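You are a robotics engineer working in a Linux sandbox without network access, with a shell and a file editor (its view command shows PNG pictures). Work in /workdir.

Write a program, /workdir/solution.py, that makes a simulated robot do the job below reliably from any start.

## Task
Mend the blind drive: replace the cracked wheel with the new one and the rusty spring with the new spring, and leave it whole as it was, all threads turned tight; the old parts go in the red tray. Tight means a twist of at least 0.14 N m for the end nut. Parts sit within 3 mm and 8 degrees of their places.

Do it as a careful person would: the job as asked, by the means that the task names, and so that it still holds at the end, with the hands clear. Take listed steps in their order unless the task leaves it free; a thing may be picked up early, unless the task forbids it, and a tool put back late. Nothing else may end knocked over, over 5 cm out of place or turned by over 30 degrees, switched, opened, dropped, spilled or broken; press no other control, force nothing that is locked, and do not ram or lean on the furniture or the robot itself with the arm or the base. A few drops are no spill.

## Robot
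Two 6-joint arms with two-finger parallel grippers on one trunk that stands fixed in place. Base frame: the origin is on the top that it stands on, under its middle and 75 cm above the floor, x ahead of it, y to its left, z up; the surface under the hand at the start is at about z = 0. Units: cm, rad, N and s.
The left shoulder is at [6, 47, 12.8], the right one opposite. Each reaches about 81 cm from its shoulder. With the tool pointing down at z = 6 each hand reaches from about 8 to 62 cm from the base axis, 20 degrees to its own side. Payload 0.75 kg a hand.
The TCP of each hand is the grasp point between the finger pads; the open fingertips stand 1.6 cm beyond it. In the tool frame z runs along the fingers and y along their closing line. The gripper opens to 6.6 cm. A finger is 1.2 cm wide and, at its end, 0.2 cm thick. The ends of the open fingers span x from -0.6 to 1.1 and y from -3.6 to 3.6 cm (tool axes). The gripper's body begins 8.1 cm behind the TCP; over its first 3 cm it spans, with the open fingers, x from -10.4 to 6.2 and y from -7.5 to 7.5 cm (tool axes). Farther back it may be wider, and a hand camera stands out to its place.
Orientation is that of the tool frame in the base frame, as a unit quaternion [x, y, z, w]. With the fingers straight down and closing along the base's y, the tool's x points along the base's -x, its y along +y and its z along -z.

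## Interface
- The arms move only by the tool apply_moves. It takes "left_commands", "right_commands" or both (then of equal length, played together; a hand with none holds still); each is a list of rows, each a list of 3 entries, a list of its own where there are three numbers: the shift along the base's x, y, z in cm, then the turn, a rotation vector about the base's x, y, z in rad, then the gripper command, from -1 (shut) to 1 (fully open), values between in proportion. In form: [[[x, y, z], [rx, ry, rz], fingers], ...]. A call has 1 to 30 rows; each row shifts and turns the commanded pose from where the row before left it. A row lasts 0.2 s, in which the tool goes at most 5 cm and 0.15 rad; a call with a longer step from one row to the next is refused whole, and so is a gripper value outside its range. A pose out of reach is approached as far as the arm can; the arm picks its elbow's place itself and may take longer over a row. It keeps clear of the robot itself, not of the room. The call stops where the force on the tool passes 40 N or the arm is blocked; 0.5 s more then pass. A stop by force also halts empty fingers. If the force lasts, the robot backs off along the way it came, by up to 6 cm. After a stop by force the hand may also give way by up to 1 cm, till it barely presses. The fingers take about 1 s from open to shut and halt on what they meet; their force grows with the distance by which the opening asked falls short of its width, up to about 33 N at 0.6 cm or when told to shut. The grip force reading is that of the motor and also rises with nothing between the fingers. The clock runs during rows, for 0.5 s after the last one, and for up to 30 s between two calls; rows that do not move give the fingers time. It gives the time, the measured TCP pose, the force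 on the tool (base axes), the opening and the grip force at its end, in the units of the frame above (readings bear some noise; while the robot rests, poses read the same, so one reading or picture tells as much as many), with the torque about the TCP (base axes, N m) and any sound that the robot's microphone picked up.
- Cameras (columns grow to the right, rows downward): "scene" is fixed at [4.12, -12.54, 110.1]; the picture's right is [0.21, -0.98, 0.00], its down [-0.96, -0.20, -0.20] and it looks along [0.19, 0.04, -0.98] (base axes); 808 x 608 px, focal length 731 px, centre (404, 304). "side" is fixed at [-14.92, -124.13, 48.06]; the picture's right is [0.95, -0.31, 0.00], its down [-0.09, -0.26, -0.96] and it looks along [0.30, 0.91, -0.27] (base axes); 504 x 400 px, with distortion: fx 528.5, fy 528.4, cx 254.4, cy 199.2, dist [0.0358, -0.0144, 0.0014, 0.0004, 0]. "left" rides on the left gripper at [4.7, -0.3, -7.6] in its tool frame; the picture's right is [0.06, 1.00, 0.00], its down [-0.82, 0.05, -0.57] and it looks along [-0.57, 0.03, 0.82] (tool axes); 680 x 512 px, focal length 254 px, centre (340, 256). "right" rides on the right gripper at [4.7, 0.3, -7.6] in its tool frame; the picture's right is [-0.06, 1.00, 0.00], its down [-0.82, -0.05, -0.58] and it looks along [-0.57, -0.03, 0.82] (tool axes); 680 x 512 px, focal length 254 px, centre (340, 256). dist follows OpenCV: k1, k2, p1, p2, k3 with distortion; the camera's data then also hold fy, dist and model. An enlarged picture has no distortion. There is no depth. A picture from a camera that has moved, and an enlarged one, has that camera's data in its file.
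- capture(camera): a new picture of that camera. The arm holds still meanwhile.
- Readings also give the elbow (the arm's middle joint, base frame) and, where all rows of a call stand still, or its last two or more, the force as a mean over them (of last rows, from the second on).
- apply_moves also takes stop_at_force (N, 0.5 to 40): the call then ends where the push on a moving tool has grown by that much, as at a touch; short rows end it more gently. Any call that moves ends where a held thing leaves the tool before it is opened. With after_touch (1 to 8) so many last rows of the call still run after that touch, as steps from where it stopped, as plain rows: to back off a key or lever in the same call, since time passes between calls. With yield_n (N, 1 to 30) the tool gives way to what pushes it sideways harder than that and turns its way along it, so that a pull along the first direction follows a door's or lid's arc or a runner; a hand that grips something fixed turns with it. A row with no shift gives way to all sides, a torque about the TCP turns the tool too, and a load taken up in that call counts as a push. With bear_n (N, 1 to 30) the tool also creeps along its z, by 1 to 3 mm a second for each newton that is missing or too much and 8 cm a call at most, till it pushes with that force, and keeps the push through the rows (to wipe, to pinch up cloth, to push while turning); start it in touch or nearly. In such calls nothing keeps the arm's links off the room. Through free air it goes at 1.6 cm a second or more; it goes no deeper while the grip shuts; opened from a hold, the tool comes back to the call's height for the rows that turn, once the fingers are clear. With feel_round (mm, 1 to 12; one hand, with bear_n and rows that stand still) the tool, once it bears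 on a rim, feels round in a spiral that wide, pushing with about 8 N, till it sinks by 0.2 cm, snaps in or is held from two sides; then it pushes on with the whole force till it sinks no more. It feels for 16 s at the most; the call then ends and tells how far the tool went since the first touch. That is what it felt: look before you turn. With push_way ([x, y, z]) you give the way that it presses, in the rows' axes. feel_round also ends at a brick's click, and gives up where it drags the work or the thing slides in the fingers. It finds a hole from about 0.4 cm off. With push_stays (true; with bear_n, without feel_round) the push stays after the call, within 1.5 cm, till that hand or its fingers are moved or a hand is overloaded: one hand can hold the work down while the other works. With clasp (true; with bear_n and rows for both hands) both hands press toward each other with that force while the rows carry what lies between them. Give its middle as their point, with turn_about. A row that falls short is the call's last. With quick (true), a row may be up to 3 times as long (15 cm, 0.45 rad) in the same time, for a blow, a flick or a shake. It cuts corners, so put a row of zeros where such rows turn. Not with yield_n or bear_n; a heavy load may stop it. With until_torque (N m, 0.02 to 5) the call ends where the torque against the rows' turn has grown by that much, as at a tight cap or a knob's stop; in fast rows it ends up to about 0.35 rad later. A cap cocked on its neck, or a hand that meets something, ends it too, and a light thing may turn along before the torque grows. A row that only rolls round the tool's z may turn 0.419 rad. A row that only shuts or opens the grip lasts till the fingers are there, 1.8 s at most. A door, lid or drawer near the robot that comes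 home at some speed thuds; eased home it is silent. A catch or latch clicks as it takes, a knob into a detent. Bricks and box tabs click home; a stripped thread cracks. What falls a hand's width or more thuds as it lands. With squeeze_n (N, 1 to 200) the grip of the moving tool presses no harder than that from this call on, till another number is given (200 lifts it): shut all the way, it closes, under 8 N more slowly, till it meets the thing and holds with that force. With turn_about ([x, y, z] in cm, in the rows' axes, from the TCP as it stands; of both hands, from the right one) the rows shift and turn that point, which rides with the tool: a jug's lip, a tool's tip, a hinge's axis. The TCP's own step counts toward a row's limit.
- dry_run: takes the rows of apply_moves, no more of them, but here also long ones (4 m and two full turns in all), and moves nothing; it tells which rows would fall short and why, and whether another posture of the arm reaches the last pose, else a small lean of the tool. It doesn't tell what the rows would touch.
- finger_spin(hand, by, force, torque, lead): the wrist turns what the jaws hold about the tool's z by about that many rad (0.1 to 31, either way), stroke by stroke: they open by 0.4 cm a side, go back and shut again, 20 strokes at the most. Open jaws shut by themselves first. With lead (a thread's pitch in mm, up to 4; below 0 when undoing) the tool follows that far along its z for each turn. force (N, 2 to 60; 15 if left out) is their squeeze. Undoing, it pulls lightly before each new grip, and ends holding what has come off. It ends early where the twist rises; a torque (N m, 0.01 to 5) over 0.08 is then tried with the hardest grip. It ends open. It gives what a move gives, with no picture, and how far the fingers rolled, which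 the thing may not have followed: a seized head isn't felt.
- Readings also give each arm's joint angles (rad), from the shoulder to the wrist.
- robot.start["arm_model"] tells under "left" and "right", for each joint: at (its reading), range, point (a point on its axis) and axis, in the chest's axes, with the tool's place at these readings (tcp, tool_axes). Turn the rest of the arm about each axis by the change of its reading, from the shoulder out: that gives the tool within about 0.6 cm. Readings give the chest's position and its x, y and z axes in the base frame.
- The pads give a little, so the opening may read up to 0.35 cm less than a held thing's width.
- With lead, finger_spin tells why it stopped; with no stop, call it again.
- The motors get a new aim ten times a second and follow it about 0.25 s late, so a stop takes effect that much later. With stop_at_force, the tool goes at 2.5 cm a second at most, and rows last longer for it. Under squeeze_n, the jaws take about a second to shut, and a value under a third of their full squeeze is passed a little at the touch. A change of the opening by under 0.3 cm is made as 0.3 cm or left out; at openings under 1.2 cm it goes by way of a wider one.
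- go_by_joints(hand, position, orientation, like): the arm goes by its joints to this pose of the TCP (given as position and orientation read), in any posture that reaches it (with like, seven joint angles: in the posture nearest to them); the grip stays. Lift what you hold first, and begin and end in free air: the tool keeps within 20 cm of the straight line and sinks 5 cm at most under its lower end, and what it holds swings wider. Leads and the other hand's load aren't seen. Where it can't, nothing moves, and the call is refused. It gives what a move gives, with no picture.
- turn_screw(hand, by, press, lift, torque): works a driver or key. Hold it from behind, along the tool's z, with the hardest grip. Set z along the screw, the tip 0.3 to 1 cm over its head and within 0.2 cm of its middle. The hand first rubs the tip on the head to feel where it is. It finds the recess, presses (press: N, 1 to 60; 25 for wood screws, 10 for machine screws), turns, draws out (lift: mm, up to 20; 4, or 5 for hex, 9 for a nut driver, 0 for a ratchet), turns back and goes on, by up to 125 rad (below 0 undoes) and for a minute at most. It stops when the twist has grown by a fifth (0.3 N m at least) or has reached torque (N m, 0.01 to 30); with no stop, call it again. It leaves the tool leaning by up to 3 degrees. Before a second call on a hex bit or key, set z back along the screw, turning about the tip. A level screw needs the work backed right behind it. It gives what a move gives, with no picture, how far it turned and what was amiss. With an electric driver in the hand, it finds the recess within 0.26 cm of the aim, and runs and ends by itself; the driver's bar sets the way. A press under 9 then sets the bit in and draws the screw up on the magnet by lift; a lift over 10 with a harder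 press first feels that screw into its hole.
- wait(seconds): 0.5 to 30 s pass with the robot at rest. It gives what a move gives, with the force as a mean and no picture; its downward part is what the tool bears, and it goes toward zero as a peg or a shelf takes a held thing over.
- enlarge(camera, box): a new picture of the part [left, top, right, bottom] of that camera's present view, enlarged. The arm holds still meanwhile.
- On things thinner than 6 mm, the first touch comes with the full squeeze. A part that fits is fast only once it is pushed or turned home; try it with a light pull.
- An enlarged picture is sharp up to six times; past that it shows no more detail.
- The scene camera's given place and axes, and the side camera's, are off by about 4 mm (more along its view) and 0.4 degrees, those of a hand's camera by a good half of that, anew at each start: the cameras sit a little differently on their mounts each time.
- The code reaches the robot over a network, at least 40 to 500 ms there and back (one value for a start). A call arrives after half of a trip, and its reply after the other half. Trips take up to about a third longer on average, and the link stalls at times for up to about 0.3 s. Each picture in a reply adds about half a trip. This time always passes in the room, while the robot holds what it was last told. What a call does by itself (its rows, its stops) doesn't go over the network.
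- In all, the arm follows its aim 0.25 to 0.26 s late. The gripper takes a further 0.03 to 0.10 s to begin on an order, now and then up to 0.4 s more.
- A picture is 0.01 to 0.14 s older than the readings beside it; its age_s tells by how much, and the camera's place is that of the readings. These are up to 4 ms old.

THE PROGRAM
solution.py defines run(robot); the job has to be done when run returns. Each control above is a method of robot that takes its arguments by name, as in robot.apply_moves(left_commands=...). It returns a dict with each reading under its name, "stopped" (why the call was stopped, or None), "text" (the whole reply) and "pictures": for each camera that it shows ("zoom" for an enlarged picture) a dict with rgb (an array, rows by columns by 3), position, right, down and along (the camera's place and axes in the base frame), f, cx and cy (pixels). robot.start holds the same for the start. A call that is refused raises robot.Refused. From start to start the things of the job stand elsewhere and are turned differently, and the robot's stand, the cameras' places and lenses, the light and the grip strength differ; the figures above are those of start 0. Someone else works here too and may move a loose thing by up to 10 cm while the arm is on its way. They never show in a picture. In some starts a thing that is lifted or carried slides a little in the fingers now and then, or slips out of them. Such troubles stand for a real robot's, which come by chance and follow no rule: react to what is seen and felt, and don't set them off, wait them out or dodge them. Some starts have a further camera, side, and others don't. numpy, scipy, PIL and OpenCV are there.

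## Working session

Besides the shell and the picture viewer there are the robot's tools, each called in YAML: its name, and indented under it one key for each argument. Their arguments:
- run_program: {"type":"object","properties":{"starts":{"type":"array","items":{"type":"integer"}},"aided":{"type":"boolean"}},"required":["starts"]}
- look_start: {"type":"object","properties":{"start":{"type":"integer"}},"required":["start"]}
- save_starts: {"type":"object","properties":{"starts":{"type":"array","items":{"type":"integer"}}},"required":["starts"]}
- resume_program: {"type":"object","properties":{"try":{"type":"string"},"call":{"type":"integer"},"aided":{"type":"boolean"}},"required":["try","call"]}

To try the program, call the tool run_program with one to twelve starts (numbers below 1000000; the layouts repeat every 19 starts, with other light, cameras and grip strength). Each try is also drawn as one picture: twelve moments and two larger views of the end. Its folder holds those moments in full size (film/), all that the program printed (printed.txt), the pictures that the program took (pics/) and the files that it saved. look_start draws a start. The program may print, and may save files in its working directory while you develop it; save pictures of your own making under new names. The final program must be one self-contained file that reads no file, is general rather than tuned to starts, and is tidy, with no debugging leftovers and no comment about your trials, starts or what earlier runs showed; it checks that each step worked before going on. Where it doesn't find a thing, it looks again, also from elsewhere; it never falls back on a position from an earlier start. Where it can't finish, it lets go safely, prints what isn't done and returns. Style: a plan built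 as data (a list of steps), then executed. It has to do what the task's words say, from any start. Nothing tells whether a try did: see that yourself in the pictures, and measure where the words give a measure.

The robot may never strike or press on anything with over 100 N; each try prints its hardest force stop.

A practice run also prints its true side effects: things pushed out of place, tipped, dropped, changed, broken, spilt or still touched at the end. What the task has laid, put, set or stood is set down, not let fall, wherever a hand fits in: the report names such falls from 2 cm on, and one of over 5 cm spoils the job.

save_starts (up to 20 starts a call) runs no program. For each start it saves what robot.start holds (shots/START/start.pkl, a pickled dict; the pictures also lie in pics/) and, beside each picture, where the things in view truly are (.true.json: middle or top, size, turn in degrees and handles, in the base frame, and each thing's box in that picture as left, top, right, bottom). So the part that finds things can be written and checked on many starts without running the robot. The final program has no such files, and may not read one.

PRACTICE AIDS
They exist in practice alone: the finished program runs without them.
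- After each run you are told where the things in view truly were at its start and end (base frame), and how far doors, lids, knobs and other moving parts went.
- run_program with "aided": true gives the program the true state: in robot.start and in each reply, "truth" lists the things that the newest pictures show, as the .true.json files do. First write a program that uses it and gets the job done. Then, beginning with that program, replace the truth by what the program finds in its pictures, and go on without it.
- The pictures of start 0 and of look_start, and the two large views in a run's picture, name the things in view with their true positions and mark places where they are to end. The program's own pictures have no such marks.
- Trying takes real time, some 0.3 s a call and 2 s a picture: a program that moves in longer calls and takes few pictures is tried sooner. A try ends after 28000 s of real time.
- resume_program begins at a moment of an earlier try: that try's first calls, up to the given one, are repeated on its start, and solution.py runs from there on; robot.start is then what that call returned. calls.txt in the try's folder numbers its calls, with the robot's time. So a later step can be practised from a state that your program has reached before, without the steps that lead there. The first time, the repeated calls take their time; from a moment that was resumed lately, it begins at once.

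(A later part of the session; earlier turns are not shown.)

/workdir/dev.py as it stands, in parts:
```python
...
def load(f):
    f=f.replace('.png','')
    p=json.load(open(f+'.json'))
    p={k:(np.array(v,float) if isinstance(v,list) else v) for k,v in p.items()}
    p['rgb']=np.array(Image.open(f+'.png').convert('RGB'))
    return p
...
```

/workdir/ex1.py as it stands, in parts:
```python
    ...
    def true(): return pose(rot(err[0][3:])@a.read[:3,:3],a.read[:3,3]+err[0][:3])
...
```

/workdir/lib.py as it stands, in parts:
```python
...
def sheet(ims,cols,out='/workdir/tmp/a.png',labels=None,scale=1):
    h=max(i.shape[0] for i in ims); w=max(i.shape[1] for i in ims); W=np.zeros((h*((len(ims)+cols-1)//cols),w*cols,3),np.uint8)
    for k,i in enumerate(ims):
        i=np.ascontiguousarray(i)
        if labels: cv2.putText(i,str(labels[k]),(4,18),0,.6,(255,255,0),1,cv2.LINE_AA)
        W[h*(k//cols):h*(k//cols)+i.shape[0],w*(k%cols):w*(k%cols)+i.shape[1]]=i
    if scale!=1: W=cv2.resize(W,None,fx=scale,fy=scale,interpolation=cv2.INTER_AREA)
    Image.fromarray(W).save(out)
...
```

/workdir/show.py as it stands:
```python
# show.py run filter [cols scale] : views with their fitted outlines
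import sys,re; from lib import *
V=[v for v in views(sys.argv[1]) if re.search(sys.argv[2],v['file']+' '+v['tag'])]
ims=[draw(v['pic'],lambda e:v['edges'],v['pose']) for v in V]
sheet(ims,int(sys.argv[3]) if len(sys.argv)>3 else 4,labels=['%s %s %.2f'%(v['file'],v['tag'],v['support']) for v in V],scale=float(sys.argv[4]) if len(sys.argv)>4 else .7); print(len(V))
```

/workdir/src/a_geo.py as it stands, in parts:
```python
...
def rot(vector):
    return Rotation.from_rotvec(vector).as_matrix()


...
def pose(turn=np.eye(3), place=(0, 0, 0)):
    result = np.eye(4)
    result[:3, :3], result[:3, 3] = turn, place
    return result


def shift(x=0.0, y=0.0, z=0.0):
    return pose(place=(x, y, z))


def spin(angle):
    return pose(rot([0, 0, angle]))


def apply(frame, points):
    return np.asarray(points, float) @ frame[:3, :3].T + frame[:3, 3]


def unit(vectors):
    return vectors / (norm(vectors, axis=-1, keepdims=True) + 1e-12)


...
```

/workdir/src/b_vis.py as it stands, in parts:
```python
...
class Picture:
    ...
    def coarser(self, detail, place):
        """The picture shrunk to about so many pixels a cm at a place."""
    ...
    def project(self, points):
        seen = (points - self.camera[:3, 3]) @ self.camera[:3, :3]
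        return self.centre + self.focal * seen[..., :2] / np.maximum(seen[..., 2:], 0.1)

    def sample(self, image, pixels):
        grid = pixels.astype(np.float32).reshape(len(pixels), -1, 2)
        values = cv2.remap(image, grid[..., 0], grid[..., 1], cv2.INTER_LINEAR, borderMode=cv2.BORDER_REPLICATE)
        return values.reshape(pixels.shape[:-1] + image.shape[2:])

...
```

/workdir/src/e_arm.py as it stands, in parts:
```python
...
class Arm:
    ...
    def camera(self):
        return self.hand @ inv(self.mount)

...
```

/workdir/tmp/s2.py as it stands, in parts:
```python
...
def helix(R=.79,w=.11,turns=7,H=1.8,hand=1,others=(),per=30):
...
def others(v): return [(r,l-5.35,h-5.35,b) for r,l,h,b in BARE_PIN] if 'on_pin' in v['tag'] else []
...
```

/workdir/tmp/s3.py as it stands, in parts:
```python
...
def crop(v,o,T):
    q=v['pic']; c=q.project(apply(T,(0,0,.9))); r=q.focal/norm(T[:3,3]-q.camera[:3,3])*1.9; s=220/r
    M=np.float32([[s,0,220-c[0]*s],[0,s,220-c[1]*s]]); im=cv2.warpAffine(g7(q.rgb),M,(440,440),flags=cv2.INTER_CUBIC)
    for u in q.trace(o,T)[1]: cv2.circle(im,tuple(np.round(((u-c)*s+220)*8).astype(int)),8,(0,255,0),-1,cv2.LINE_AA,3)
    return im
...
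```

View /workdir/tmp/a.png

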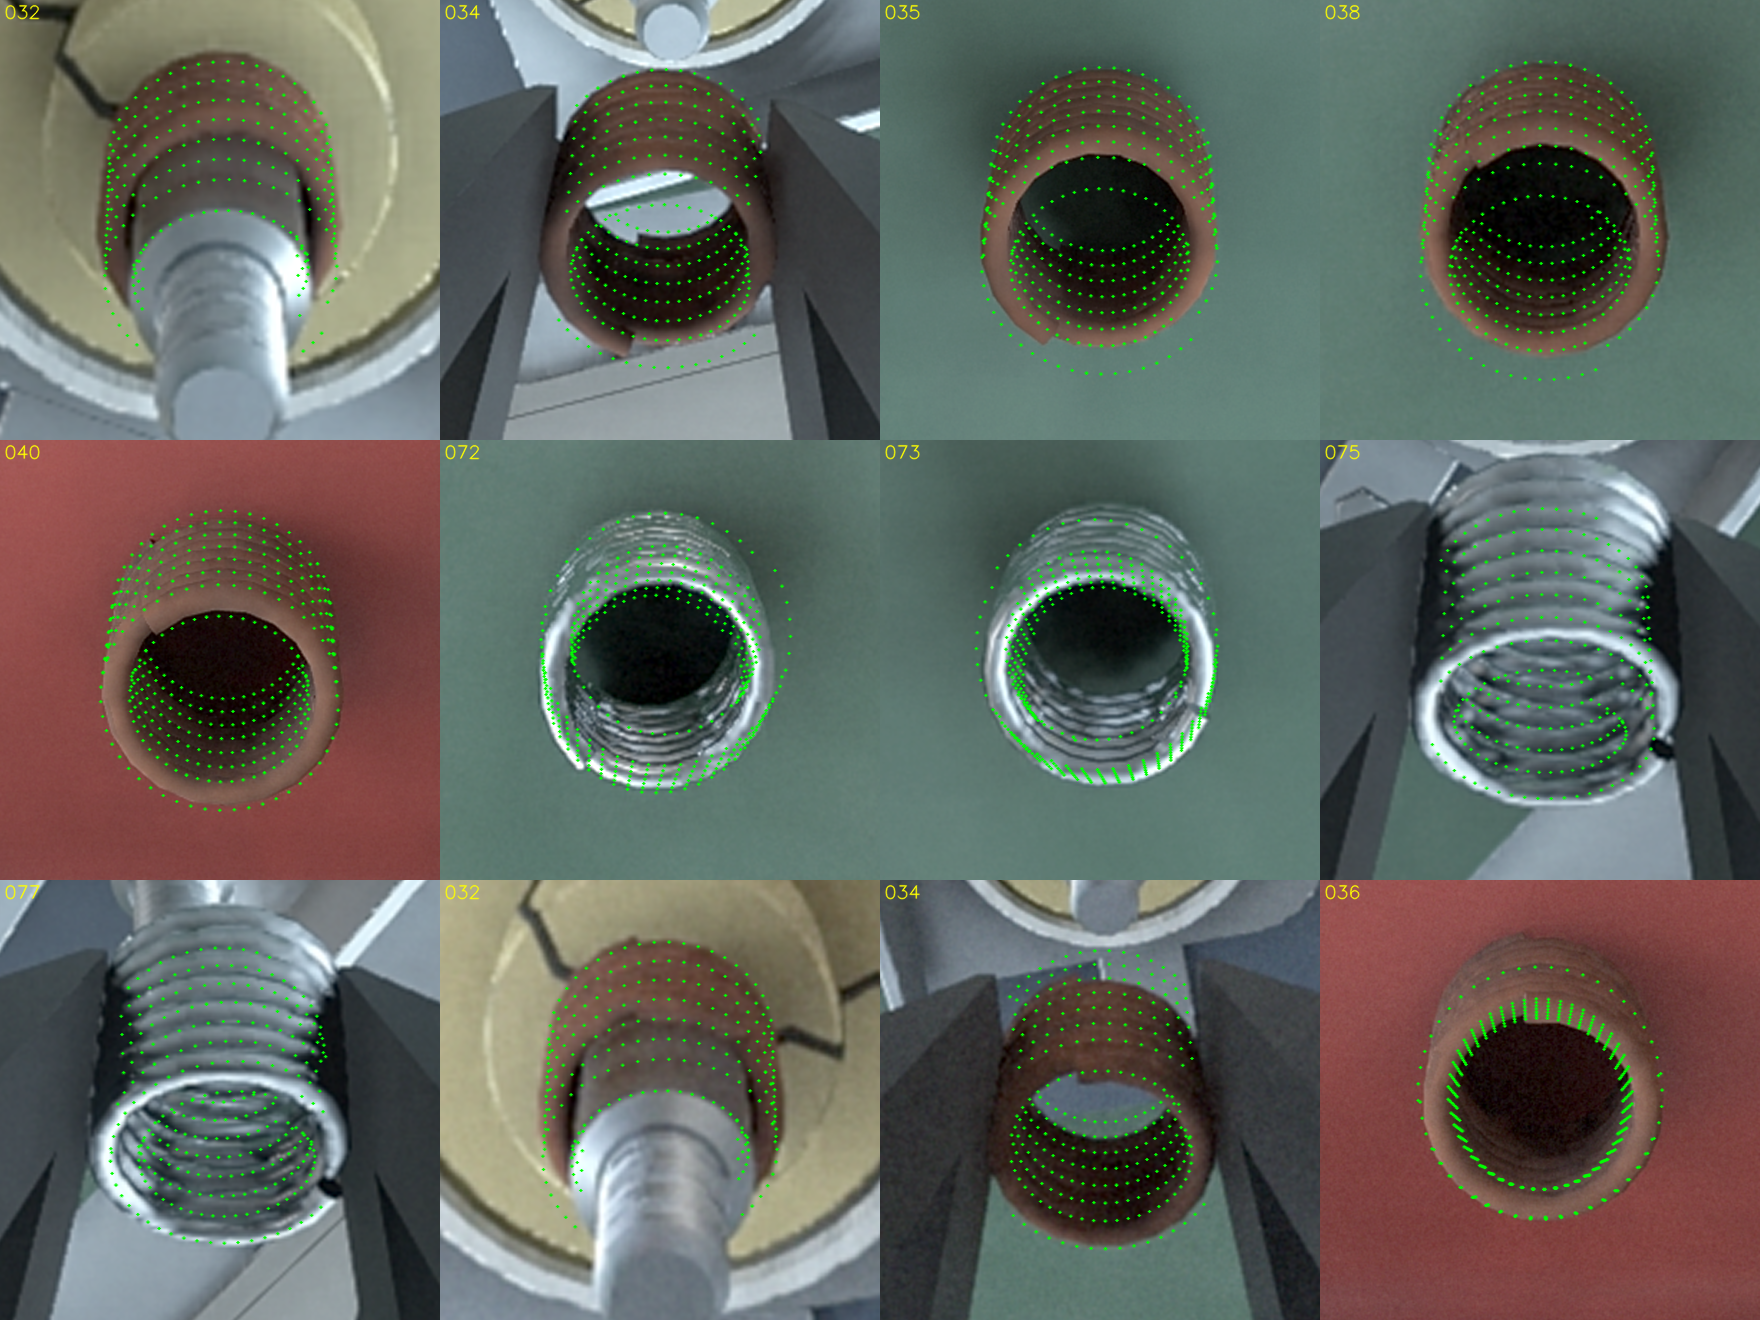

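```bash
cd /workdir && cat > tmp/s4.py <<'E'
import sys; sys.path.insert(0,'/workdir'); sys.path.insert(0,'/workdir/tmp')
from s2 import *
from s3 import crop
def ridge(self,guesses,reach,off=.16):
    g=self.tone.mean(-1); out=[]
    a=(np.arange(60)+.5)/60*2*np.pi; k=1.58/7/2/np.pi
    C=np.c_[.79*np.cos(a),.79*np.sin(a),1.69-.2257+k*a+.03]
    for T in guesses:
        px=self.project(apply(T,C)); n=unit(np.gradient(px,axis=0))[:,::-1]*[1,-1]
        view=inv(self.camera)@T; mid=apply(view,C.mean(0)); s=self.focal/mid[2]; span=int(reach*s)+1
        d=np.stack(np.meshgrid(np.arange(-span,span+1.),np.arange(-span,span+1.)),-1).reshape(-1,1,2)
        c,i,o=[self.sample(g,d+px+n*e*s) for e in(0,off,-off)]
        sc=(np.tanh((c-i)/SC)+np.tanh((c-o)/SC)).mean(1)/2; b=sc.argmax()
        ray=mid+np.r_[d[b,0],0]/s
        out.append((sc[b],self.camera@shift(*(ray-mid))@view))
    return sorted(out,key=lambda m:-m[0])
SC=float(sys.argv[2])
ims=[];L=[]
for v in V:
    p=v['pic'].coarser(float(sys.argv[1]),v['pose'][:3,3]); o=helix(others=others(v),per=48); T=v['pose']
    top=T@shift(z=1.65); ax=p.camera[:3,0]; ray=unit(top[:3,3]-p.camera[:3,3])
    G=[shift(*top[:3,3]+z*ray)@pose(rot(ax*t))@spin(y)@shift(z=-1.65) for t in np.arange(-5,6)*.1 for y in np.arange(6)*np.pi/3 for z in(-.4,0,.4)]
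    t0=time.time(); F=ridge(p,G,.6); T=F[0][1]
    best={}
    for s,f in F: best.setdefault(int(round(np.degrees(np.cross([0,0,1],f[:3,2])@ax))),s)
    print(v['file'],v['tag'],' '.join('%d:%.2f'%x for x in sorted(best.items())),T[:3,3],'old',v['pose'][:3,3],'%.1fs'%(time.time()-t0))
    ims.append(crop(v,o,T)); L.append(v['file'])
sheet(ims,4,labels=L)
E
python3 tmp/s4.py 30 30
```

```text
032 rusty spring see_on_pin -27:0.24 -22:0.24 -17:0.23 -11:0.24 -6:0.24 0:0.25 6:0.25 11:0.26 17:0.26 22:0.25 27:0.28 [36.264 16.84   6.318] old [36.713 16.525  5.875] 0.7s
034 rusty spring see_in_hand -27:0.45 -22:0.45 -17:0.47 -11:0.50 -6:0.53 0:0.55 6:0.53 11:0.51 17:0.46 22:0.44 27:0.45 [36.628 16.497 14.357] old [36.66  16.497 13.883] 0.7s
035 rusty spring inspect -27:0.58 -22:0.57 -17:0.57 -11:0.58 -6:0.58 0:0.58 6:0.57 11:0.56 17:0.52 22:0.46 27:0.42 [24.444  4.355  0.475] old [23.887  5.108  0.647] 0.7s
038 rusty spring inspect -27:0.58 -22:0.57 -17:0.57 -11:0.57 -6:0.57 0:0.58 6:0.57 11:0.57 17:0.54 22:0.48 27:0.45 [23.904  5.223  0.332] old [23.366  4.501  0.528] 0.7s
040 rusty spring inspect -27:0.68 -22:0.66 -17:0.67 -11:0.71 -6:0.72 0:0.72 6:0.73 11:0.71 17:0.67 22:0.56 27:0.50 [ 19.403 -25.002   1.155] old [ 19.347 -24.847   1.147] 0.8s
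072 new spring inspect -27:0.93 -22:0.93 -17:0.92 -11:0.92 -6:0.92 0:0.93 6:0.92 11:0.92 17:0.91 22:0.80 27:0.67 [25.942  0.04   0.543] old [25.457 -0.558  0.342] 0.8s
073 new spring inspect -27:0.93 -22:0.93 -17:0.93 -11:0.93 -6:0.94 0:0.93 6:0.92 11:0.90 17:0.71 22:0.73 27:0.69 [25.286 -0.891  0.33 ] old [25.46  -1.186  0.386] 0.8s
075 new spring see_in_hand -27:0.39 -22:0.44 -17:0.51 -11:0.56 -6:0.64 0:0.75 6:0.72 11:0.84 17:0.76 22:0.59 27:0.54 [36.586 15.657 14.002] old [36.488 15.477 13.691] 0.8s
077 new spring see_in_hand -27:0.55 -22:0.63 -17:0.70 -11:0.68 -6:0.72 0:0.57 6:0.52 11:0.53 17:0.50 22:0.55 27:0.49 [36.406 15.99  11.289] old [36.66  15.822 11.078] 0.7s
032 rusty spring see_on_pin -27:0.28 -22:0.29 -17:0.29 -11:0.29 -6:0.28 0:0.28 6:0.27 11:0.27 17:0.28 22:0.30 27:0.35 [25.179 -7.021  5.796] old [25.457 -6.948  5.75 ] 0.8s
034 rusty spring see_in_hand -27:0.29 -22:0.29 -17:0.33 -11:0.37 -6:0.41 0:0.44 6:0.44 11:0.45 17:0.39 22:0.37 27:0.33 [25.424 -7.098 14.714] old [25.54  -6.937 14.359] 0.7s
036 rusty spring inspect -27:0.74 -22:0.74 -17:0.73 -11:0.75 -6:0.75 0:0.75 6:0.74 11:0.73 17:0.70 22:0.59 27:0.51 [ 24.989 -20.946   0.922] old [ 24.925 -20.951   0.922] 0.8s
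```

View /workdir/tmp/a.png

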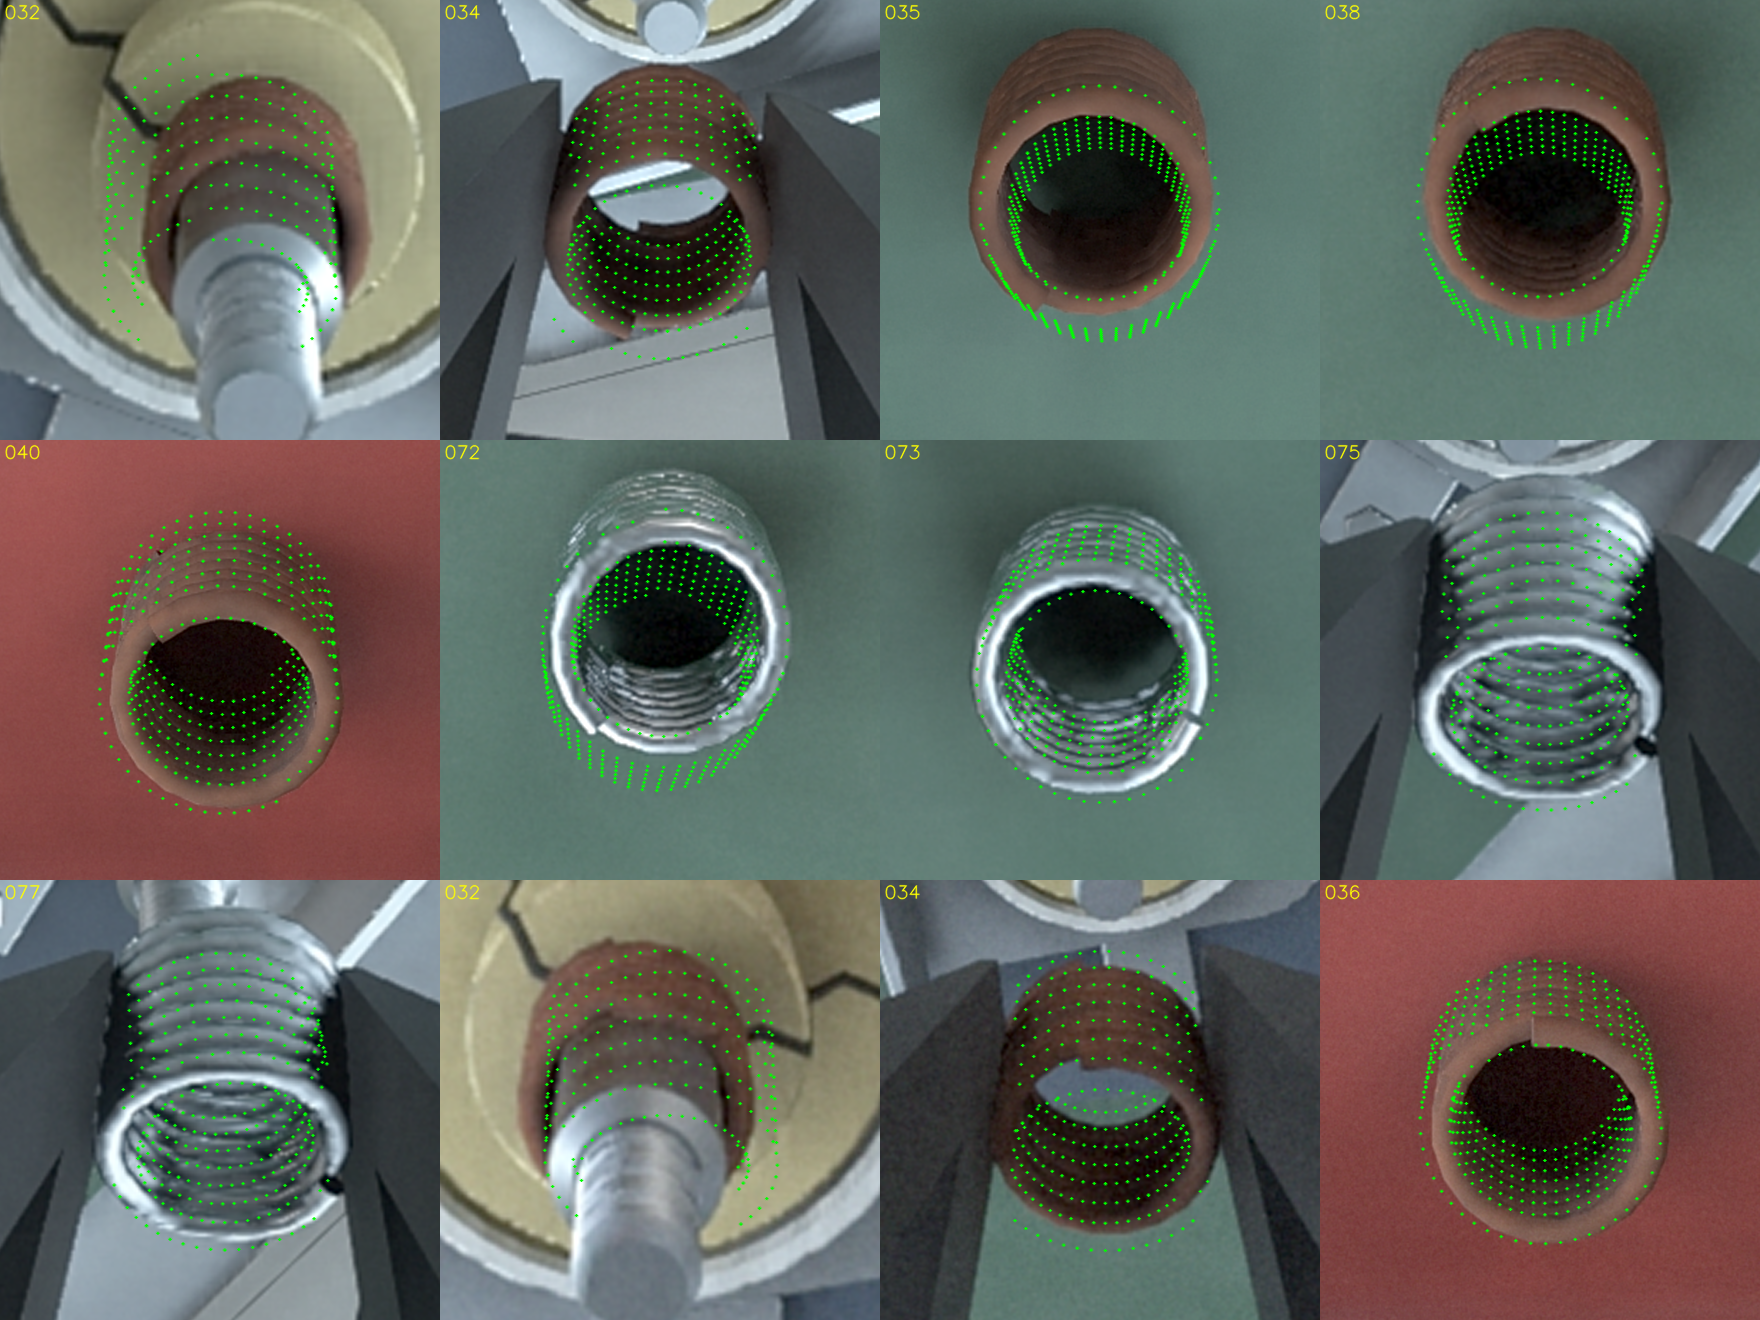

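```bash
cd /workdir && cat ex6.py; cat runs/012_start4/printed.txt; sed -n 202,262p runs/013_start19/trace.txt
```

```text
def things(x):
    if isinstance(x,dict):
        if 'name' in x and 'centre' in x: yield x
        else:
            for v in x.values(): yield from things(v)
    elif isinstance(x,(list,tuple)):
        for v in x: yield from things(v)
def run(robot):
    F=restore('/workdir/runs/011_start4/s164.pkl',robot); robot=F.robot; L,a=F.arms; w=F.parts['cracked wheel']
    def truth(tag):
        r=robot.capture(camera=a.side); T={t['name']:t for t in things(r.get('truth'))}
        say(tag,[(n[:7],T[n]['centre'],T[n]['yaw'],T[n]['tilt']) for n in('chain guard','cracked wheel') if n in T],'hand %.2f'%a.hand[2,3],robot.last['right_wrist_force'])
        return 'chain guard' in T and T['chain guard']['centre'][2]>4.25
    def rows(n,dz,dr=0,**k):
        a.take_charge(); z=a.chain.place(a.aim)[:3,2]
        end=a.chain.solve(shift(z=n*dz)@a.chain.place(a.aim),a.aim)+[0,0,0,0,0,n*dr]
        a.play(a.steps_to(list(np.linspace(a.aim,end,n+1)[1:]),.4),**k)
    F.look_down_pin(a,w,0.0)
    for k,mode in enumerate(['fast','slow','fast','twist','slow','fast']):
        try:
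            F.grip(a,w,F.over_pin(a,2.8+WHEEL.hold),(2.2,1,.3,0) if k==0 else (.3,0,0)); low=a.hand
            if k==0: truth('gripped')
            up=F.over_pin(a,2.8+WHEEL.hold+1)
            if mode=='slow': rows(60,.03)
            if mode=='twist': rows(20,.09,.05)
            a.move(pose(a.hand[:3,:3],up[:3,3]),pace=.8,free=False); a.move(pose(a.hand[:3,:3],up[:3,3]+[0,0,.5]),pace=.8,free=False)
            if truth(mode+' lifted'):
                h=a.hand
                def side():
                    for d in((.5,0),(-.5,0),(0,.5),(0,-.5),(0,0)): a.move(shift(*d)@h,free=False)
                def jerk(): a.play([np.r_[0,0,z,0,0,0] for z in(3,0,-3,0,3,0,-3,0)])
                for name,do in(('roll',lambda:a.roll(1.0)),('jerk',jerk),('side',side)):
                    do()
                    if not truth('  after '+name): break
            a.touch_down(pose(a.hand[:3,:3],F.over_pin(a,2.9+WHEEL.hold)[:3,3]),.3); a.set_fingers(4.1); truth('put back')
        except Exception as e: say('error',repr(e)); a.set_fingers(4.1)
    here=L.chain.place(L.aim)
    def dry(tag,poses):
        P=[here]+poses; r=robot.dry_run(left_commands=[[g[:3].tolist(),g[3:].tolist(),1] for g in[gap(b,c) for b,c in zip(P[1:],P)]]); print(tag,r['text'][:260].replace('\n',' '))
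    def polar(r,az,z,roll=0): return L.facing(apply(shift(*L.shoulder[:2],z)@spin(-az),(r,0,0)),roll)
    for z in(2.5,16.5):
        for r in(16,20,26,32,40,50,55):
            try: dry('r %d z %d az=1.0+.025*(row-1)'%(r,z),[polar(r,1+.025*k,z) for k in range(28)])
            except Exception as e: print('error',repr(e))
        for roll in(0,1.5,-1.5,2.8):
            try: dry('inward z %d roll %.1f r=27-row'%(z,roll),[polar(26-k,.6,z,roll) for k in range(22)])
            except Exception as e: print('error',repr(e))
[172 320s] gripped [('chain g', [25.5, -7.0, 3.8], -108.0, 0), ('cracked', [25.5, -7.0, 4.7], -108.0, 0)] hand 6.36 [-2.0, -1.4, 2.1]
[175 323s] fast lifted [('chain g', [25.4, -7.0, 4.8], -108.0, 5), ('cracked', [25.5, -7.0, 5.9], -107.0, 1)] hand 7.60 [-1.4, 0.3, -3.2]
[177 326s]   after roll [('chain g', [25.5, -7.0, 3.9], -50.0, 0), ('cracked', [25.5, -7.0, 6.0], -51.0, 1)] hand 7.70 [-0.6, -0.1, -2.4]
[183 333s] put back [('chain g', [25.5, -7.0, 3.9], -50.0, 0), ('cracked', [25.5, -7.0, 4.7], -50.0, 0)] hand 6.35 [0.1, -1.4, -0.6]
[192 358s] slow lifted [('chain g', [25.5, -7.0, 3.9], -50.0, 0), ('cracked', [25.5, -7.0, 5.9], -50.0, 0)] hand 7.64 [-0.2, 3.5, -3.2]
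[198 366s] put back [('chain g', [25.5, -7.0, 3.9], -49.0, 0), ('cracked', [25.5, -7.0, 4.7], -49.0, 0)] hand 6.48 [-0.6, -1.4, 0.2]
[205 375s] fast lifted [('chain g', [25.5, -7.0, 5.1], -49.0, 0), ('cracked', [25.5, -7.0, 6.0], -49.0, 0)] hand 7.62 [-1.0, 1.7, -4.1]
[207 377s]   after roll [('chain g', [25.5, -7.0, 5.4], 9.0, 0), ('cracked', [25.5, -7.0, 6.3], 9.0, 0)] hand 7.89 [-0.4, -0.7, -2.5]
[209 380s]   after jerk [('chain g', [25.5, -6.9, 6.7], 9.0, 0), ('cracked', [25.5, -6.9, 7.5], 9.0, 0)] hand 9.18 [-3.8, -4.9, 4.5]
[215 390s]   after side [('chain g', [25.5, -7.0, 5.0], -45.0, 0), ('cracked', [25.5, -7.0, 5.8], -45.0, 0)] hand 7.52 [-2.2, -3.3, -1.3]
[221 397s] put back [('chain g', [25.5, -7.0, 3.9], -44.0, 0), ('cracked', [25.5, -7.0, 4.7], -44.0, 0)] hand 6.33 [1.5, 2.4, 0.5]
[229 410s] twist lifted [('chain g', [25.5, -7.0, 3.9], -45.0, 0), ('cracked', [25.5, -7.0, 6.1], 11.0, 1)] hand 7.74 [-0.1, 0.6, -4.0]
[235 418s] put back [('chain g', [25.5, -7.0, 3.9], -45.0, 0), ('cracked', [25.5, -7.0, 4.7], 12.0, 0)] hand 6.34 [-0.7, -0.9, -0.3]
[244 443s] slow lifted [('chain g', [25.5, -7.0, 3.9], -45.0, 0), ('cracked', [25.5, -7.0, 6.2], 13.0, 1)] hand 7.78 [-0.9, 0.7, -2.9]
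[250 450s] put back [('chain g', [25.5, -7.0, 3.9], -45.0, 0), ('cracked', [25.5, -7.0, 4.7], 13.0, 0)] hand 6.29 [2.1, 3.0, 0.7]
[257 460s] fast lifted [('chain g', [25.5, -7.0, 5.3], -44.0, 0), ('cracked', [25.5, -7.0, 6.1], 15.0, 0)] hand 7.72 [-0.1, 1.6, -2.5]
[259 462s]   after roll [('chain g', [25.5, -7.0, 3.9], 11.0, 0), ('cracked', [25.5, -7.0, 6.3], 73.0, 0)] hand 7.87 [0.4, -0.1, -2.8]
[265 470s] put back [('chain g', [25.5, -7.0, 3.9], 11.0, 0), ('cracked', [25.5, -7.0, 4.7], 73.0, 0)] hand 6.40 [-0.6, -2.0, 0.5]
r 16 z 2 az=1.0+.025*(row-1) left hand would fall short: row 16, 17, 18, 19, 20, 21, 22, 23, 24, 25, 26, 27, 28 (row 16: the arm would meet the robot's body; short by 0.6 cm and 0.035 rad; no clear posture reaches the last pose from here; it does with the tool turned by [0.052, 0.524, 0.0
r 20 z 2 az=1.0+.025*(row-1) left hand would fall short: row 16, 17, 18, 19, 20, 21, 22, 23, 24, 25, 26, 27, 28 (row 16: the arm would meet the robot's body; short by 0.7 cm and 0.035 rad; no clear posture reaches the last pose from here; it does with the tool turned by [0.052, 0.524, 0.0
r 26 z 2 az=1.0+.025*(row-1) left hand would fall short: row 16, 17, 18, 19, 20, 21, 22, 23, 24, 25, 26, 27, 28 (row 16: the arm would meet the robot's body; short by 1.0 cm and 0.035 rad; no clear posture reaches the last pose from here; it does with the tool turned by [0.052, 0.524, 0.0
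r 32 z 2 az=1.0+.025*(row-1) left hand would fall short: row 15, 16, 17, 18, 19, 20, 21, 22, 23, 24, 25, 26, 27, 28 (row 15: the arm would meet the robot's body; short by 0.4 cm and 0.017 rad; no clear posture reaches the last pose from here)
r 40 z 2 az=1.0+.025*(row-1) left hand would fall short: row 15, 16, 17, 18, 19, 20, 21, 22, 23, 24, 25, 26, 27, 28 (row 15: the arm would meet the robot's body; short by 0.5 cm and 0.017 rad; no clear posture reaches the last pose from here)
r 50 z 2 az=1.0+.025*(row-1) left hand would fall short: row 7, 8, 9, 10, 11, 12, 13, 14, 15, 16, 17, 18, 19, 20, 21, 22, 23, 24, 25, 26, 27, 28 (row 7: the arm would meet the other arm; short by 1.1 cm and 0.017 rad; no clear posture reaches the last pose from here)
r 55 z 2 az=1.0+.025*(row-1) left hand would fall short: row 3, 4, 5, 6, 7, 8, 9, 10, 11, 12, 13, 14, 15, 16, 17, 18, 19, 20, 21, 22, 23, 24, 25, 26, 27, 28 (row 3: the arm would meet the other arm; short by 1.2 cm and 0.017 rad; no clear posture reaches the last pose from here)
inward z 2 roll 0.0 r=27-row left hand would fall short: row 14, 15, 16, 17, 18, 19, 20, 21, 22 (row 14: the arm would meet the robot's body; short by 0.4 cm and 0.0 rad; no clear posture reaches the last pose from here)
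inward z 2 roll 1.5 r=27-row left hand would fall short: row 10, 11, 12, 13, 14, 15, 16, 17, 18, 19, 20, 21, 22 (row 10: the arm would meet the robot's body; short by 0.7 cm and 0.0 rad; no clear posture reaches the last pose from here)
inward z 2 roll -1.5 r=27-row left hand would fall short: row 10, 11, 12, 13, 14, 15, 16, 17, 18, 19, 20, 21, 22 (row 10: the arm would meet the robot's body; short by 0.8 cm and 0.0 rad; no clear posture reaches the last pose from here)
inward z 2 roll 2.8 r=27-row left hand would fall short: row 13, 14, 15, 16, 17, 18, 19, 20, 21, 22 (row 13: the arm would meet the robot's body; short by 1.0 cm and 0.0 rad; no clear posture reaches the last pose from here)
r 16 z 16 az=1.0+.025*(row-1) left hand would fall short: row 16, 17, 18, 19, 20, 21, 22, 23, 24, 25, 26, 27, 28 (row 16: the arm would meet the robot's body; short by 0.6 cm and 0.035 rad; no clear posture reaches the last pose from here; it does with the tool turned by [0.052, 0.524, 0.0
r 20 z 16 az=1.0+.025*(row-1) left hand would fall short: row 16, 17, 18, 19, 20, 21, 22, 23, 24, 25, 26, 27, 28 (row 16: the arm would meet the robot's body; short by 0.7 cm and 0.035 rad; no clear posture reaches the last pose from here; it does with the tool turned by [0.052, 0.524, 0.0
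r 26 z 16 az=1.0+.025*(row-1) left hand would fall short: row 16, 17, 18, 19, 20, 21, 22, 23, 24, 25, 26, 27, 28 (row 16: the arm would meet the robot's body; short by 1.0 cm and 0.035 rad; no clear posture reaches the last pose from here; it does with the tool turned by [0.052, 0.524, 0.0
r 32 z 16 az=1.0+.025*(row-1) left hand would fall short: row 15, 16, 17, 18, 19, 20, 21, 22, 23, 24, 25, 26, 27, 28 (row 15: the arm would meet the robot's body; short by 0.3 cm and 0.017 rad; no clear posture reaches the last pose from here)
r 40 z 16 az=1.0+.025*(row-1) left hand would fall short: row 15, 16, 17, 18, 19, 20, 21, 22, 23, 24, 25, 26, 27, 28 (row 15: the arm would meet the robot's body; short by 0.5 cm and 0.017 rad; no clear posture reaches the last pose from here)
r 50 z 16 az=1.0+.025*(row-1) left hand would fall short: row 6, 7, 8, 9, 10, 11, 12, 13, 14, 15, 16, 17, 18, 19, 20, 21, 22, 23, 24, 25, 26, 27, 28 (row 6: the arm would meet the other arm; short by 0.8 cm and 0.017 rad; no clear posture reaches the last pose from here)
r 55 z 16 az=1.0+.025*(row-1) left hand would fall short: row 2, 3, 4, 5, 6, 7, 8, 9, 10, 11, 12, 13, 14, 15, 16, 17, 18, 19, 20, 21, 22, 23, 24, 25, 26, 27, 28 (row 2: the arm would meet the other arm; short by 0.9 cm and 0.017 rad; no clear posture reaches the last pose from here)
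inward z 16 roll 0.0 r=27-row every row is in reach
inward z 16 roll 1.5 r=27-row left hand would fall short: row 22 (row 22: the arm would meet the robot's body; short by 0.4 cm and 0.0 rad; no clear posture reaches the last pose from here)
inward z 16 roll -1.5 r=27-row left hand would fall short: row 22 (row 22: the arm would meet the robot's body; short by 0.5 cm and 0.0 rad; no clear posture reaches the last pose from here)
inward z 16 roll 2.8 r=27-row every row is in reach
[185] ===== cracked wheel pin -> tray
[186] r move [ 27.74 -43.71  21.  ]  miss [ 1.7  1.  -1.6 -0.1  0.8  0. ] F [-3. -0. -2.] open 6.56
[187] l move [36.21 15.81 14.11]  miss [-2.1  2.4 -3.3  0.7  0.7  0.3] F [ 0. -1.  2.] open 6.58
[188]    see block 0.94 401 at [36.23 15.78  0.57] tilt [0.1 0.1] off [ 0.4 -0.1 -0.3 -0.1  0.1 -0.1]
[188]    see cracked wheel see_on_pin 0.74 165 at [36.23 15.78  3.36] tilt [-0.1  1.2] off [ 0.1 -0.1 -0.4 -1.2 -0.1  0. ]
[189] l move [36.22 15.79  8.58]  miss [ 0.9 -2.6 -1.2  0.   0.2  0.1] F [ 0. -1.  1.] open 4.18
[190] l move [36.22 15.79  7.38]  miss [-0.6 -0.8  0.5 -0.3 -0.1 -0.2] F [ 1. -1.  2.] open 4.18
[191] l move [36.22 15.79  6.68]  miss [ 0.2  1.1  0.  -0.2 -0.1  0. ] F [ 0. -1.  1.] open 4.18
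[192] l move [36.22 15.79  6.38]  miss [-0.   0.9 -0.6  0.4  0.1  0. ] F [-3.  4.  0.] open 4.18
[193] l fingers (0,) 2.63
[194] l roll 0.90 to 0.419 went [0.7 0.1 8.3] twist 0.043 F [ 0.  1. -3.] open 2.63 False
[195] l move [36.3  15.77  8.96] touch miss [-0.6 -0.3 -3.2  0.5  0.4 -0.1] F [-1.  1. -4.] open 2.63
[196] l move [36.3  15.77 10.79] touch miss [-0.2 -0.7 -3.6  0.4  0.3  0.1] F [-1. -1. -3.] open 2.63
[197]    see guard 0.21 22 [ 0.2  0.2 -0.  -0.   0.   0. ]
[198] l move [36.3  15.77  9.52] touch miss [-0.6 -0.4 -2.3  0.2  0.2  0. ] F [-1.  1.  2.] open 2.63
[199] l move [36.3  15.77  8.58] touch miss [-0.7 -0.6 -0.9  0.2  0.1  0. ] F [-0. -1.  2.] open 2.63
[200] l move [36.3  15.77  7.64] touch miss [-0.7 -0.5 -1.   0.1  0.1  0. ] F [ 0. -1.  2.] open 2.63
[201] l move [36.3  15.77  6.69] touch miss [-0.6 -0.8 -0.6  0.1  0.2 -0.1] F [-0.  0.  2.] open 2.63
[202] l move [36.3  15.77  6.39] touch miss [-0.7 -0.7 -0.8  0.1  0.2  0.1] F [-1.  0.  2.] open 2.63
[203] l move [36.3  15.77  6.09] touch miss [-0.7 -0.7  1.8  0.1  0.2  0.1] F [-4.  2.  7.] open 2.63
[204] l move [36.3  15.77  5.79] touch miss [-0.3 -0.9  4.8  0.1  0.1  0.1] F [-3.  2. 13.] open 2.63
[206] l fingers (4.0,) 4.03
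[207] l move [36.24 15.65 13.51]  miss [ 1.9 -0.3 -1.6  0.2 -0.2  0.5] F [ 0. -0. -3.] open 4.03
[208] l fingers (5.23,) 5.23
[209] l move [36.41 15.63 16.5 ] touch miss [-0.   0.  -0.5 -0.1 -0.   0. ] F [-0.  0. -3.] open 5.23
[210] l fingers (6.6,) 6.6
[210] ===== cracked wheel pin -> tray
[211] l move [36.22 15.79 14.11]  miss [-0.6 -1.  -0.1 -0.6 -0.1  0.1] F [ 1. -1.  2.] open 6.6
[212]    see block 0.94 398 at [36.24 15.77  0.62] tilt [ 0.1 -0.1] off [ 0.4 -0.3  0.2  0.1  0.1  0. ]
[212]    see cracked wheel see_on_pin 0.72 163 at [36.28 15.73  3.38] tilt [-0.1  1.1] off [ 0.5  0.5 -0.2 -1.1 -0.2  0. ]
[213] l move [36.26 15.76  8.58]  miss [-1.4 -0.9  0.4  0.   0.2 -0.1] F [ 0. -0.  2.] open 4.2
[214] l move [36.26 15.76  7.38]  miss [ 0.8 -0.4 -0.8  0.1  0.3  0.1] F [-0. -0.  2.] open 4.2
[215] l move [36.26 15.76  6.68]  miss [ 0.5  0.6 -0.2 -0.  -0.1  0.1] F [1. 0. 3.] open 4.2
[216] l move [36.26 15.76  6.38]  miss [ 0.8  0.6  0.3 -0.  -0.1  0.1] F [ 1. -0.  2.] open 4.2
[217] l fingers (0,) 2.68
[218] l roll 0.90 to 0.400 went [-1.3  0.6  5.8] twist 0.019 F [ 4. -5. -4.] open 2.65 False
[219] l move [36.28 15.76  8.83] touch miss [-2.   0.6 -1.4 -0.   0.3 -0.1] F [-1.  0. -4.] open 2.65
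[220] l move [36.28 15.76 10.79] touch miss [-1.8  1.  -2.7 -0.1  0.4  0.1] F [-1. -0. -3.] open 2.65
[221]    see guard 0.15 14 [ 0.5 -0.   0.   0.   0.  -0. ]
[222] l move [36.28 15.76  9.58] touch miss [-1.7  0.4 -2.4  0.2  0.1 -0.4] F [-0.  0.  1.] open 2.65
[223] l move [36.28 15.76  8.61] touch miss [-1.9  0.5 -2.2  0.1  0.1 -0.3] F [-1. -2.  1.] open 2.65
[224] l move [36.28 15.76  7.65] touch miss [-2.   0.3 -1.1  0.1 -0.   0. ] F [-0. -0.  2.] open 2.65
[225] l move [36.28 15.76  6.69] touch miss [-1.9 -0.1 -1.4  0.2  0.2 -0.1] F [-1. -1.  2.] open 2.65
[226] l move [36.28 15.76  6.39] touch miss [-2.   0.1 -1.   0.   0.  -0. ] F [-0. -1.  4.] open 2.65
[227] l move [36.28 15.76  6.09] touch miss [-1.8  0.1  1.8  0.   0.  -0.3] F [-4.  4.  6.] open 2.64
[228] l move [36.28 15.76  5.79] touch miss [-1.8 -0.1  4.4 -0.2  0.1 -0.3] F [-4.  3. 15.] open 2.64
[230] l fingers (4.0,) 4.04
[231] l move [36.14 15.64 13.51]  miss [ 0.5  0.8 -1.1  0.2 -0.2  0.2] F [ 0.  0. -2.] open 4.04
[232] l fingers (5.24,) 5.24
[233] l move [36.15 15.75 16.5 ] touch miss [-0.  -0.1 -0.1  0.  -0.1  0.2] F [ 0.  2. -3.] open 5.24
[234] l fingers (6.6,) 6.6
[234] ===== cracked wheel pin -> tray
[235] l move [36.26 15.76 14.11]  miss [-1.2  0.6 -0.9 -0.2 -0.1 -0. ] F [ 0. -1.  2.] open 6.6
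[236]    see block 0.92 390 at [36.26 15.78  0.59] tilt [ 0.1 -0.1] off [ 0.2  0.1 -0.1  0.1  0.1  0. ]
[236]    see cracked wheel see_on_pin 0.86 195 at [36.32 15.73  3.37] tilt [-1.7  0.6] off [ 2.2 -0.2 -0.  -0.4 -1.8  0. ]
[237] l move [36.27 15.77  8.58]  miss [-0.2 -0.4 -0.3 -0.1 -0.1 -0.3] F [-0. -1.  2.] open 4.2
[238] l move [36.27 15.77  7.38]  miss [ 0.1 -1.  -0.8  0.1 -0.  -0.2] F [-1. -1.  2.] open 4.2
[239] l move [36.27 15.77  6.68]  miss [-0.4 -0.4 -0.4  0.   0.  -0.2] F [ 1. -1.  1.] open 4.2
[240] l move [36.27 15.77  6.38]  miss [-0.2 -0.5 -0.   0.1 -0.1 -0.2] F [ 1. -0.  1.] open 4.2
[241] l fingers (0,) 2.71
[242] l roll 0.90 to 0.409 went [-1.3  0.3  6.4] twist 0.051 F [ 1. -3. -4.] open 2.71 False
```

```bash
cd /workdir && python3 - <<'E'
import json
for t in json.load(open('shots/4/pics/000_scene.true.json'))['things']: print(t)
E
python3 show.py 013_start19 'guard|cracked' 5 .55; grep -n -A14 "cracked wheel pin" runs/011_start4/trace.txt | head -50
```

```text
{'name': 'blind bracket block', 'centre': [25.7, -6.5, 5.8], 'size': [14.0, 10.0, 10.3], 'yaw': -108.0, 'tilt': 0, 'foot_top_z': [0.6, 10.9], 'box': [422, 341, 507, 441]}
{'name': 'chain guard', 'centre': [25.7, -6.5, 3.9], 'size': [5.7, 5.7, 1.5], 'yaw': -108.0, 'tilt': 0, 'foot_top_z': [3.1, 4.6], 'box': [446, 369, 483, 405]}
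{'name': 'new wheel', 'centre': [24.4, 24.1, 1.9], 'size': [4.8, 4.8, 2.6], 'yaw': -180.0, 'tilt': 0, 'foot_top_z': [0.6, 3.2], 'box': [340, 241, 368, 269]}
{'name': 'new spring', 'centre': [31.4, 22.8, 1.5], 'size': [1.8, 1.8, 1.8], 'yaw': -137.0, 'tilt': 0, 'foot_top_z': [0.6, 2.4], 'box': [387, 232, 397, 246]}
{'name': 'tube adapter', 'centre': [25.7, -6.5, 6.5], 'size': [3.6, 3.6, 3.6], 'yaw': -108.0, 'tilt': 0, 'foot_top_z': [4.7, 8.3], 'box': [453, 369, 479, 395]}
{'name': 'brass collar', 'centre': [25.7, -6.5, 8.7], 'size': [2.6, 2.6, 0.9], 'yaw': -108.0, 'tilt': 0, 'foot_top_z': [8.3, 9.2]}
{'name': 'end nut', 'centre': [25.7, -6.5, 10.0], 'size': [2.9, 2.9, 1.4], 'yaw': -108.0, 'tilt': 0, 'foot_top_z': [9.3, 10.7], 'box': [457, 364, 478, 384]}
{'name': 'cracked wheel', 'centre': [25.7, -6.5, 4.7], 'size': [4.8, 4.8, 2.6], 'yaw': -108.0, 'tilt': 0, 'foot_top_z': [3.4, 6.0], 'box': [449, 374, 480, 400]}
{'name': 'red tray', 'top': [24.1, -24.5, 1.0], 'size': [12.2, 9.2], 'yaw': -93.0}
{'name': 'green work board', 'centre': [32.6, 3.1, 0.3], 'size': [72.0, 30.0, 0.6], 'yaw': -93.0, 'tilt': 0, 'foot_top_z': [0.0, 0.6], 'box': [284, 132, 629, 564]}
{'name': 'red tray', 'centre': [24.1, -24.5, 1.7], 'size': [13.0, 10.0, 2.2], 'yaw': -93.0, 'tilt': 0, 'foot_top_z': [0.6, 2.8], 'box': [476, 437, 574, 541]}
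{'name': 'blind drive leaflet', 'centre': [61.4, 9.5, 13.3], 'size': [42.0, 19.3, 26.5], 'yaw': -91.0, 'tilt': 0, 'foot_top_z': [0.0, 26.5], 'box': [466, 18, 728, 332]}
{'name': 'square bowl', 'centre': [55.6, -43.4, 2.2], 'size': [9.4, 9.4, 4.4], 'yaw': -99.0, 'tilt': 0, 'foot_top_z': [0.0, 4.4], 'box': [731, 439, 801, 506]}
14
180:[164] ===== cracked wheel pin -> tray
181-[165] r move [25.46 -6.95 14.11]  miss [ 0.1  2.7 -0.7  0.2 -0.1  0. ] F [ 0. -0.  2.] open 6.57
182-[166]    see block 0.92 408 at [25.45 -6.91  0.6 ] tilt [ 0.  -0.1] off [-0.1  0.3  0.   0.1  0.   0. ]
183-[166]    see cracked wheel see_on_pin 0.74 166 at [25.46 -6.92  3.38] tilt [-0.2 -1. ] off [ 0.1  0.1 -0.2  1.  -0.2 -0. ]
184-[167] r move [25.45 -6.93  8.58]  miss [-2.2 -0.8 -0.2  0.1  0.1  0.2] F [-0.  1.  1.] open 4.16
185-[168] r move [25.45 -6.93  7.38]  miss [-0.4  0.9 -0.   0.1  0.1  0. ] F [-0. -0.  2.] open 4.16
186-[169] r move [25.45 -6.93  6.68]  miss [ 0.1 -0.4  0.3  0.   0.2 -0. ] F [-2.  0.  2.] open 4.16
187-[170] r move [25.45 -6.93  6.38]  miss [ 0.1 -0.5  0.7  0.1  0.1 -0.3] F [1. 0. 1.] open 4.16
188-[171] r fingers (0,) 2.66
189-[172] r move [25.45 -6.93  7.35] touch miss [-1.5 -0.5 -4.2 -0.4  0.4  0.2] F [ 0.  2. -3.] open 2.66
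190-[173] r move [25.45 -6.93  9.35] touch miss [-1.  -0.5 -4.  -0.4  0.3 -0.2] F [-0.  1. -2.] open 2.66
191-[174] r move [25.45 -6.93 11.35] touch miss [-0.8 -0.5 -5.2 -0.8  0.4 -0.1] F [-1.  1. -3.] open 2.66
192-[175] r move [25.45 -6.93 13.35] touch miss [-0.6 -0.2 -3.1 -0.6  0.2 -0. ] F [-0.  0. -3.] open 2.64
193-[176] r move [25.45 -6.93 16.5 ] touch miss [-0.4 -0.8 -4.3 -0.6  0.1 -0. ] F [-0. -0. -3.] open 2.64
194-[177]    see block 0.68 172 at [25.6  -6.93  0.79] tilt [-2.7 -1.1] off [-3.2 -1.9  1.8  1.1 -2.7  0.1]
```

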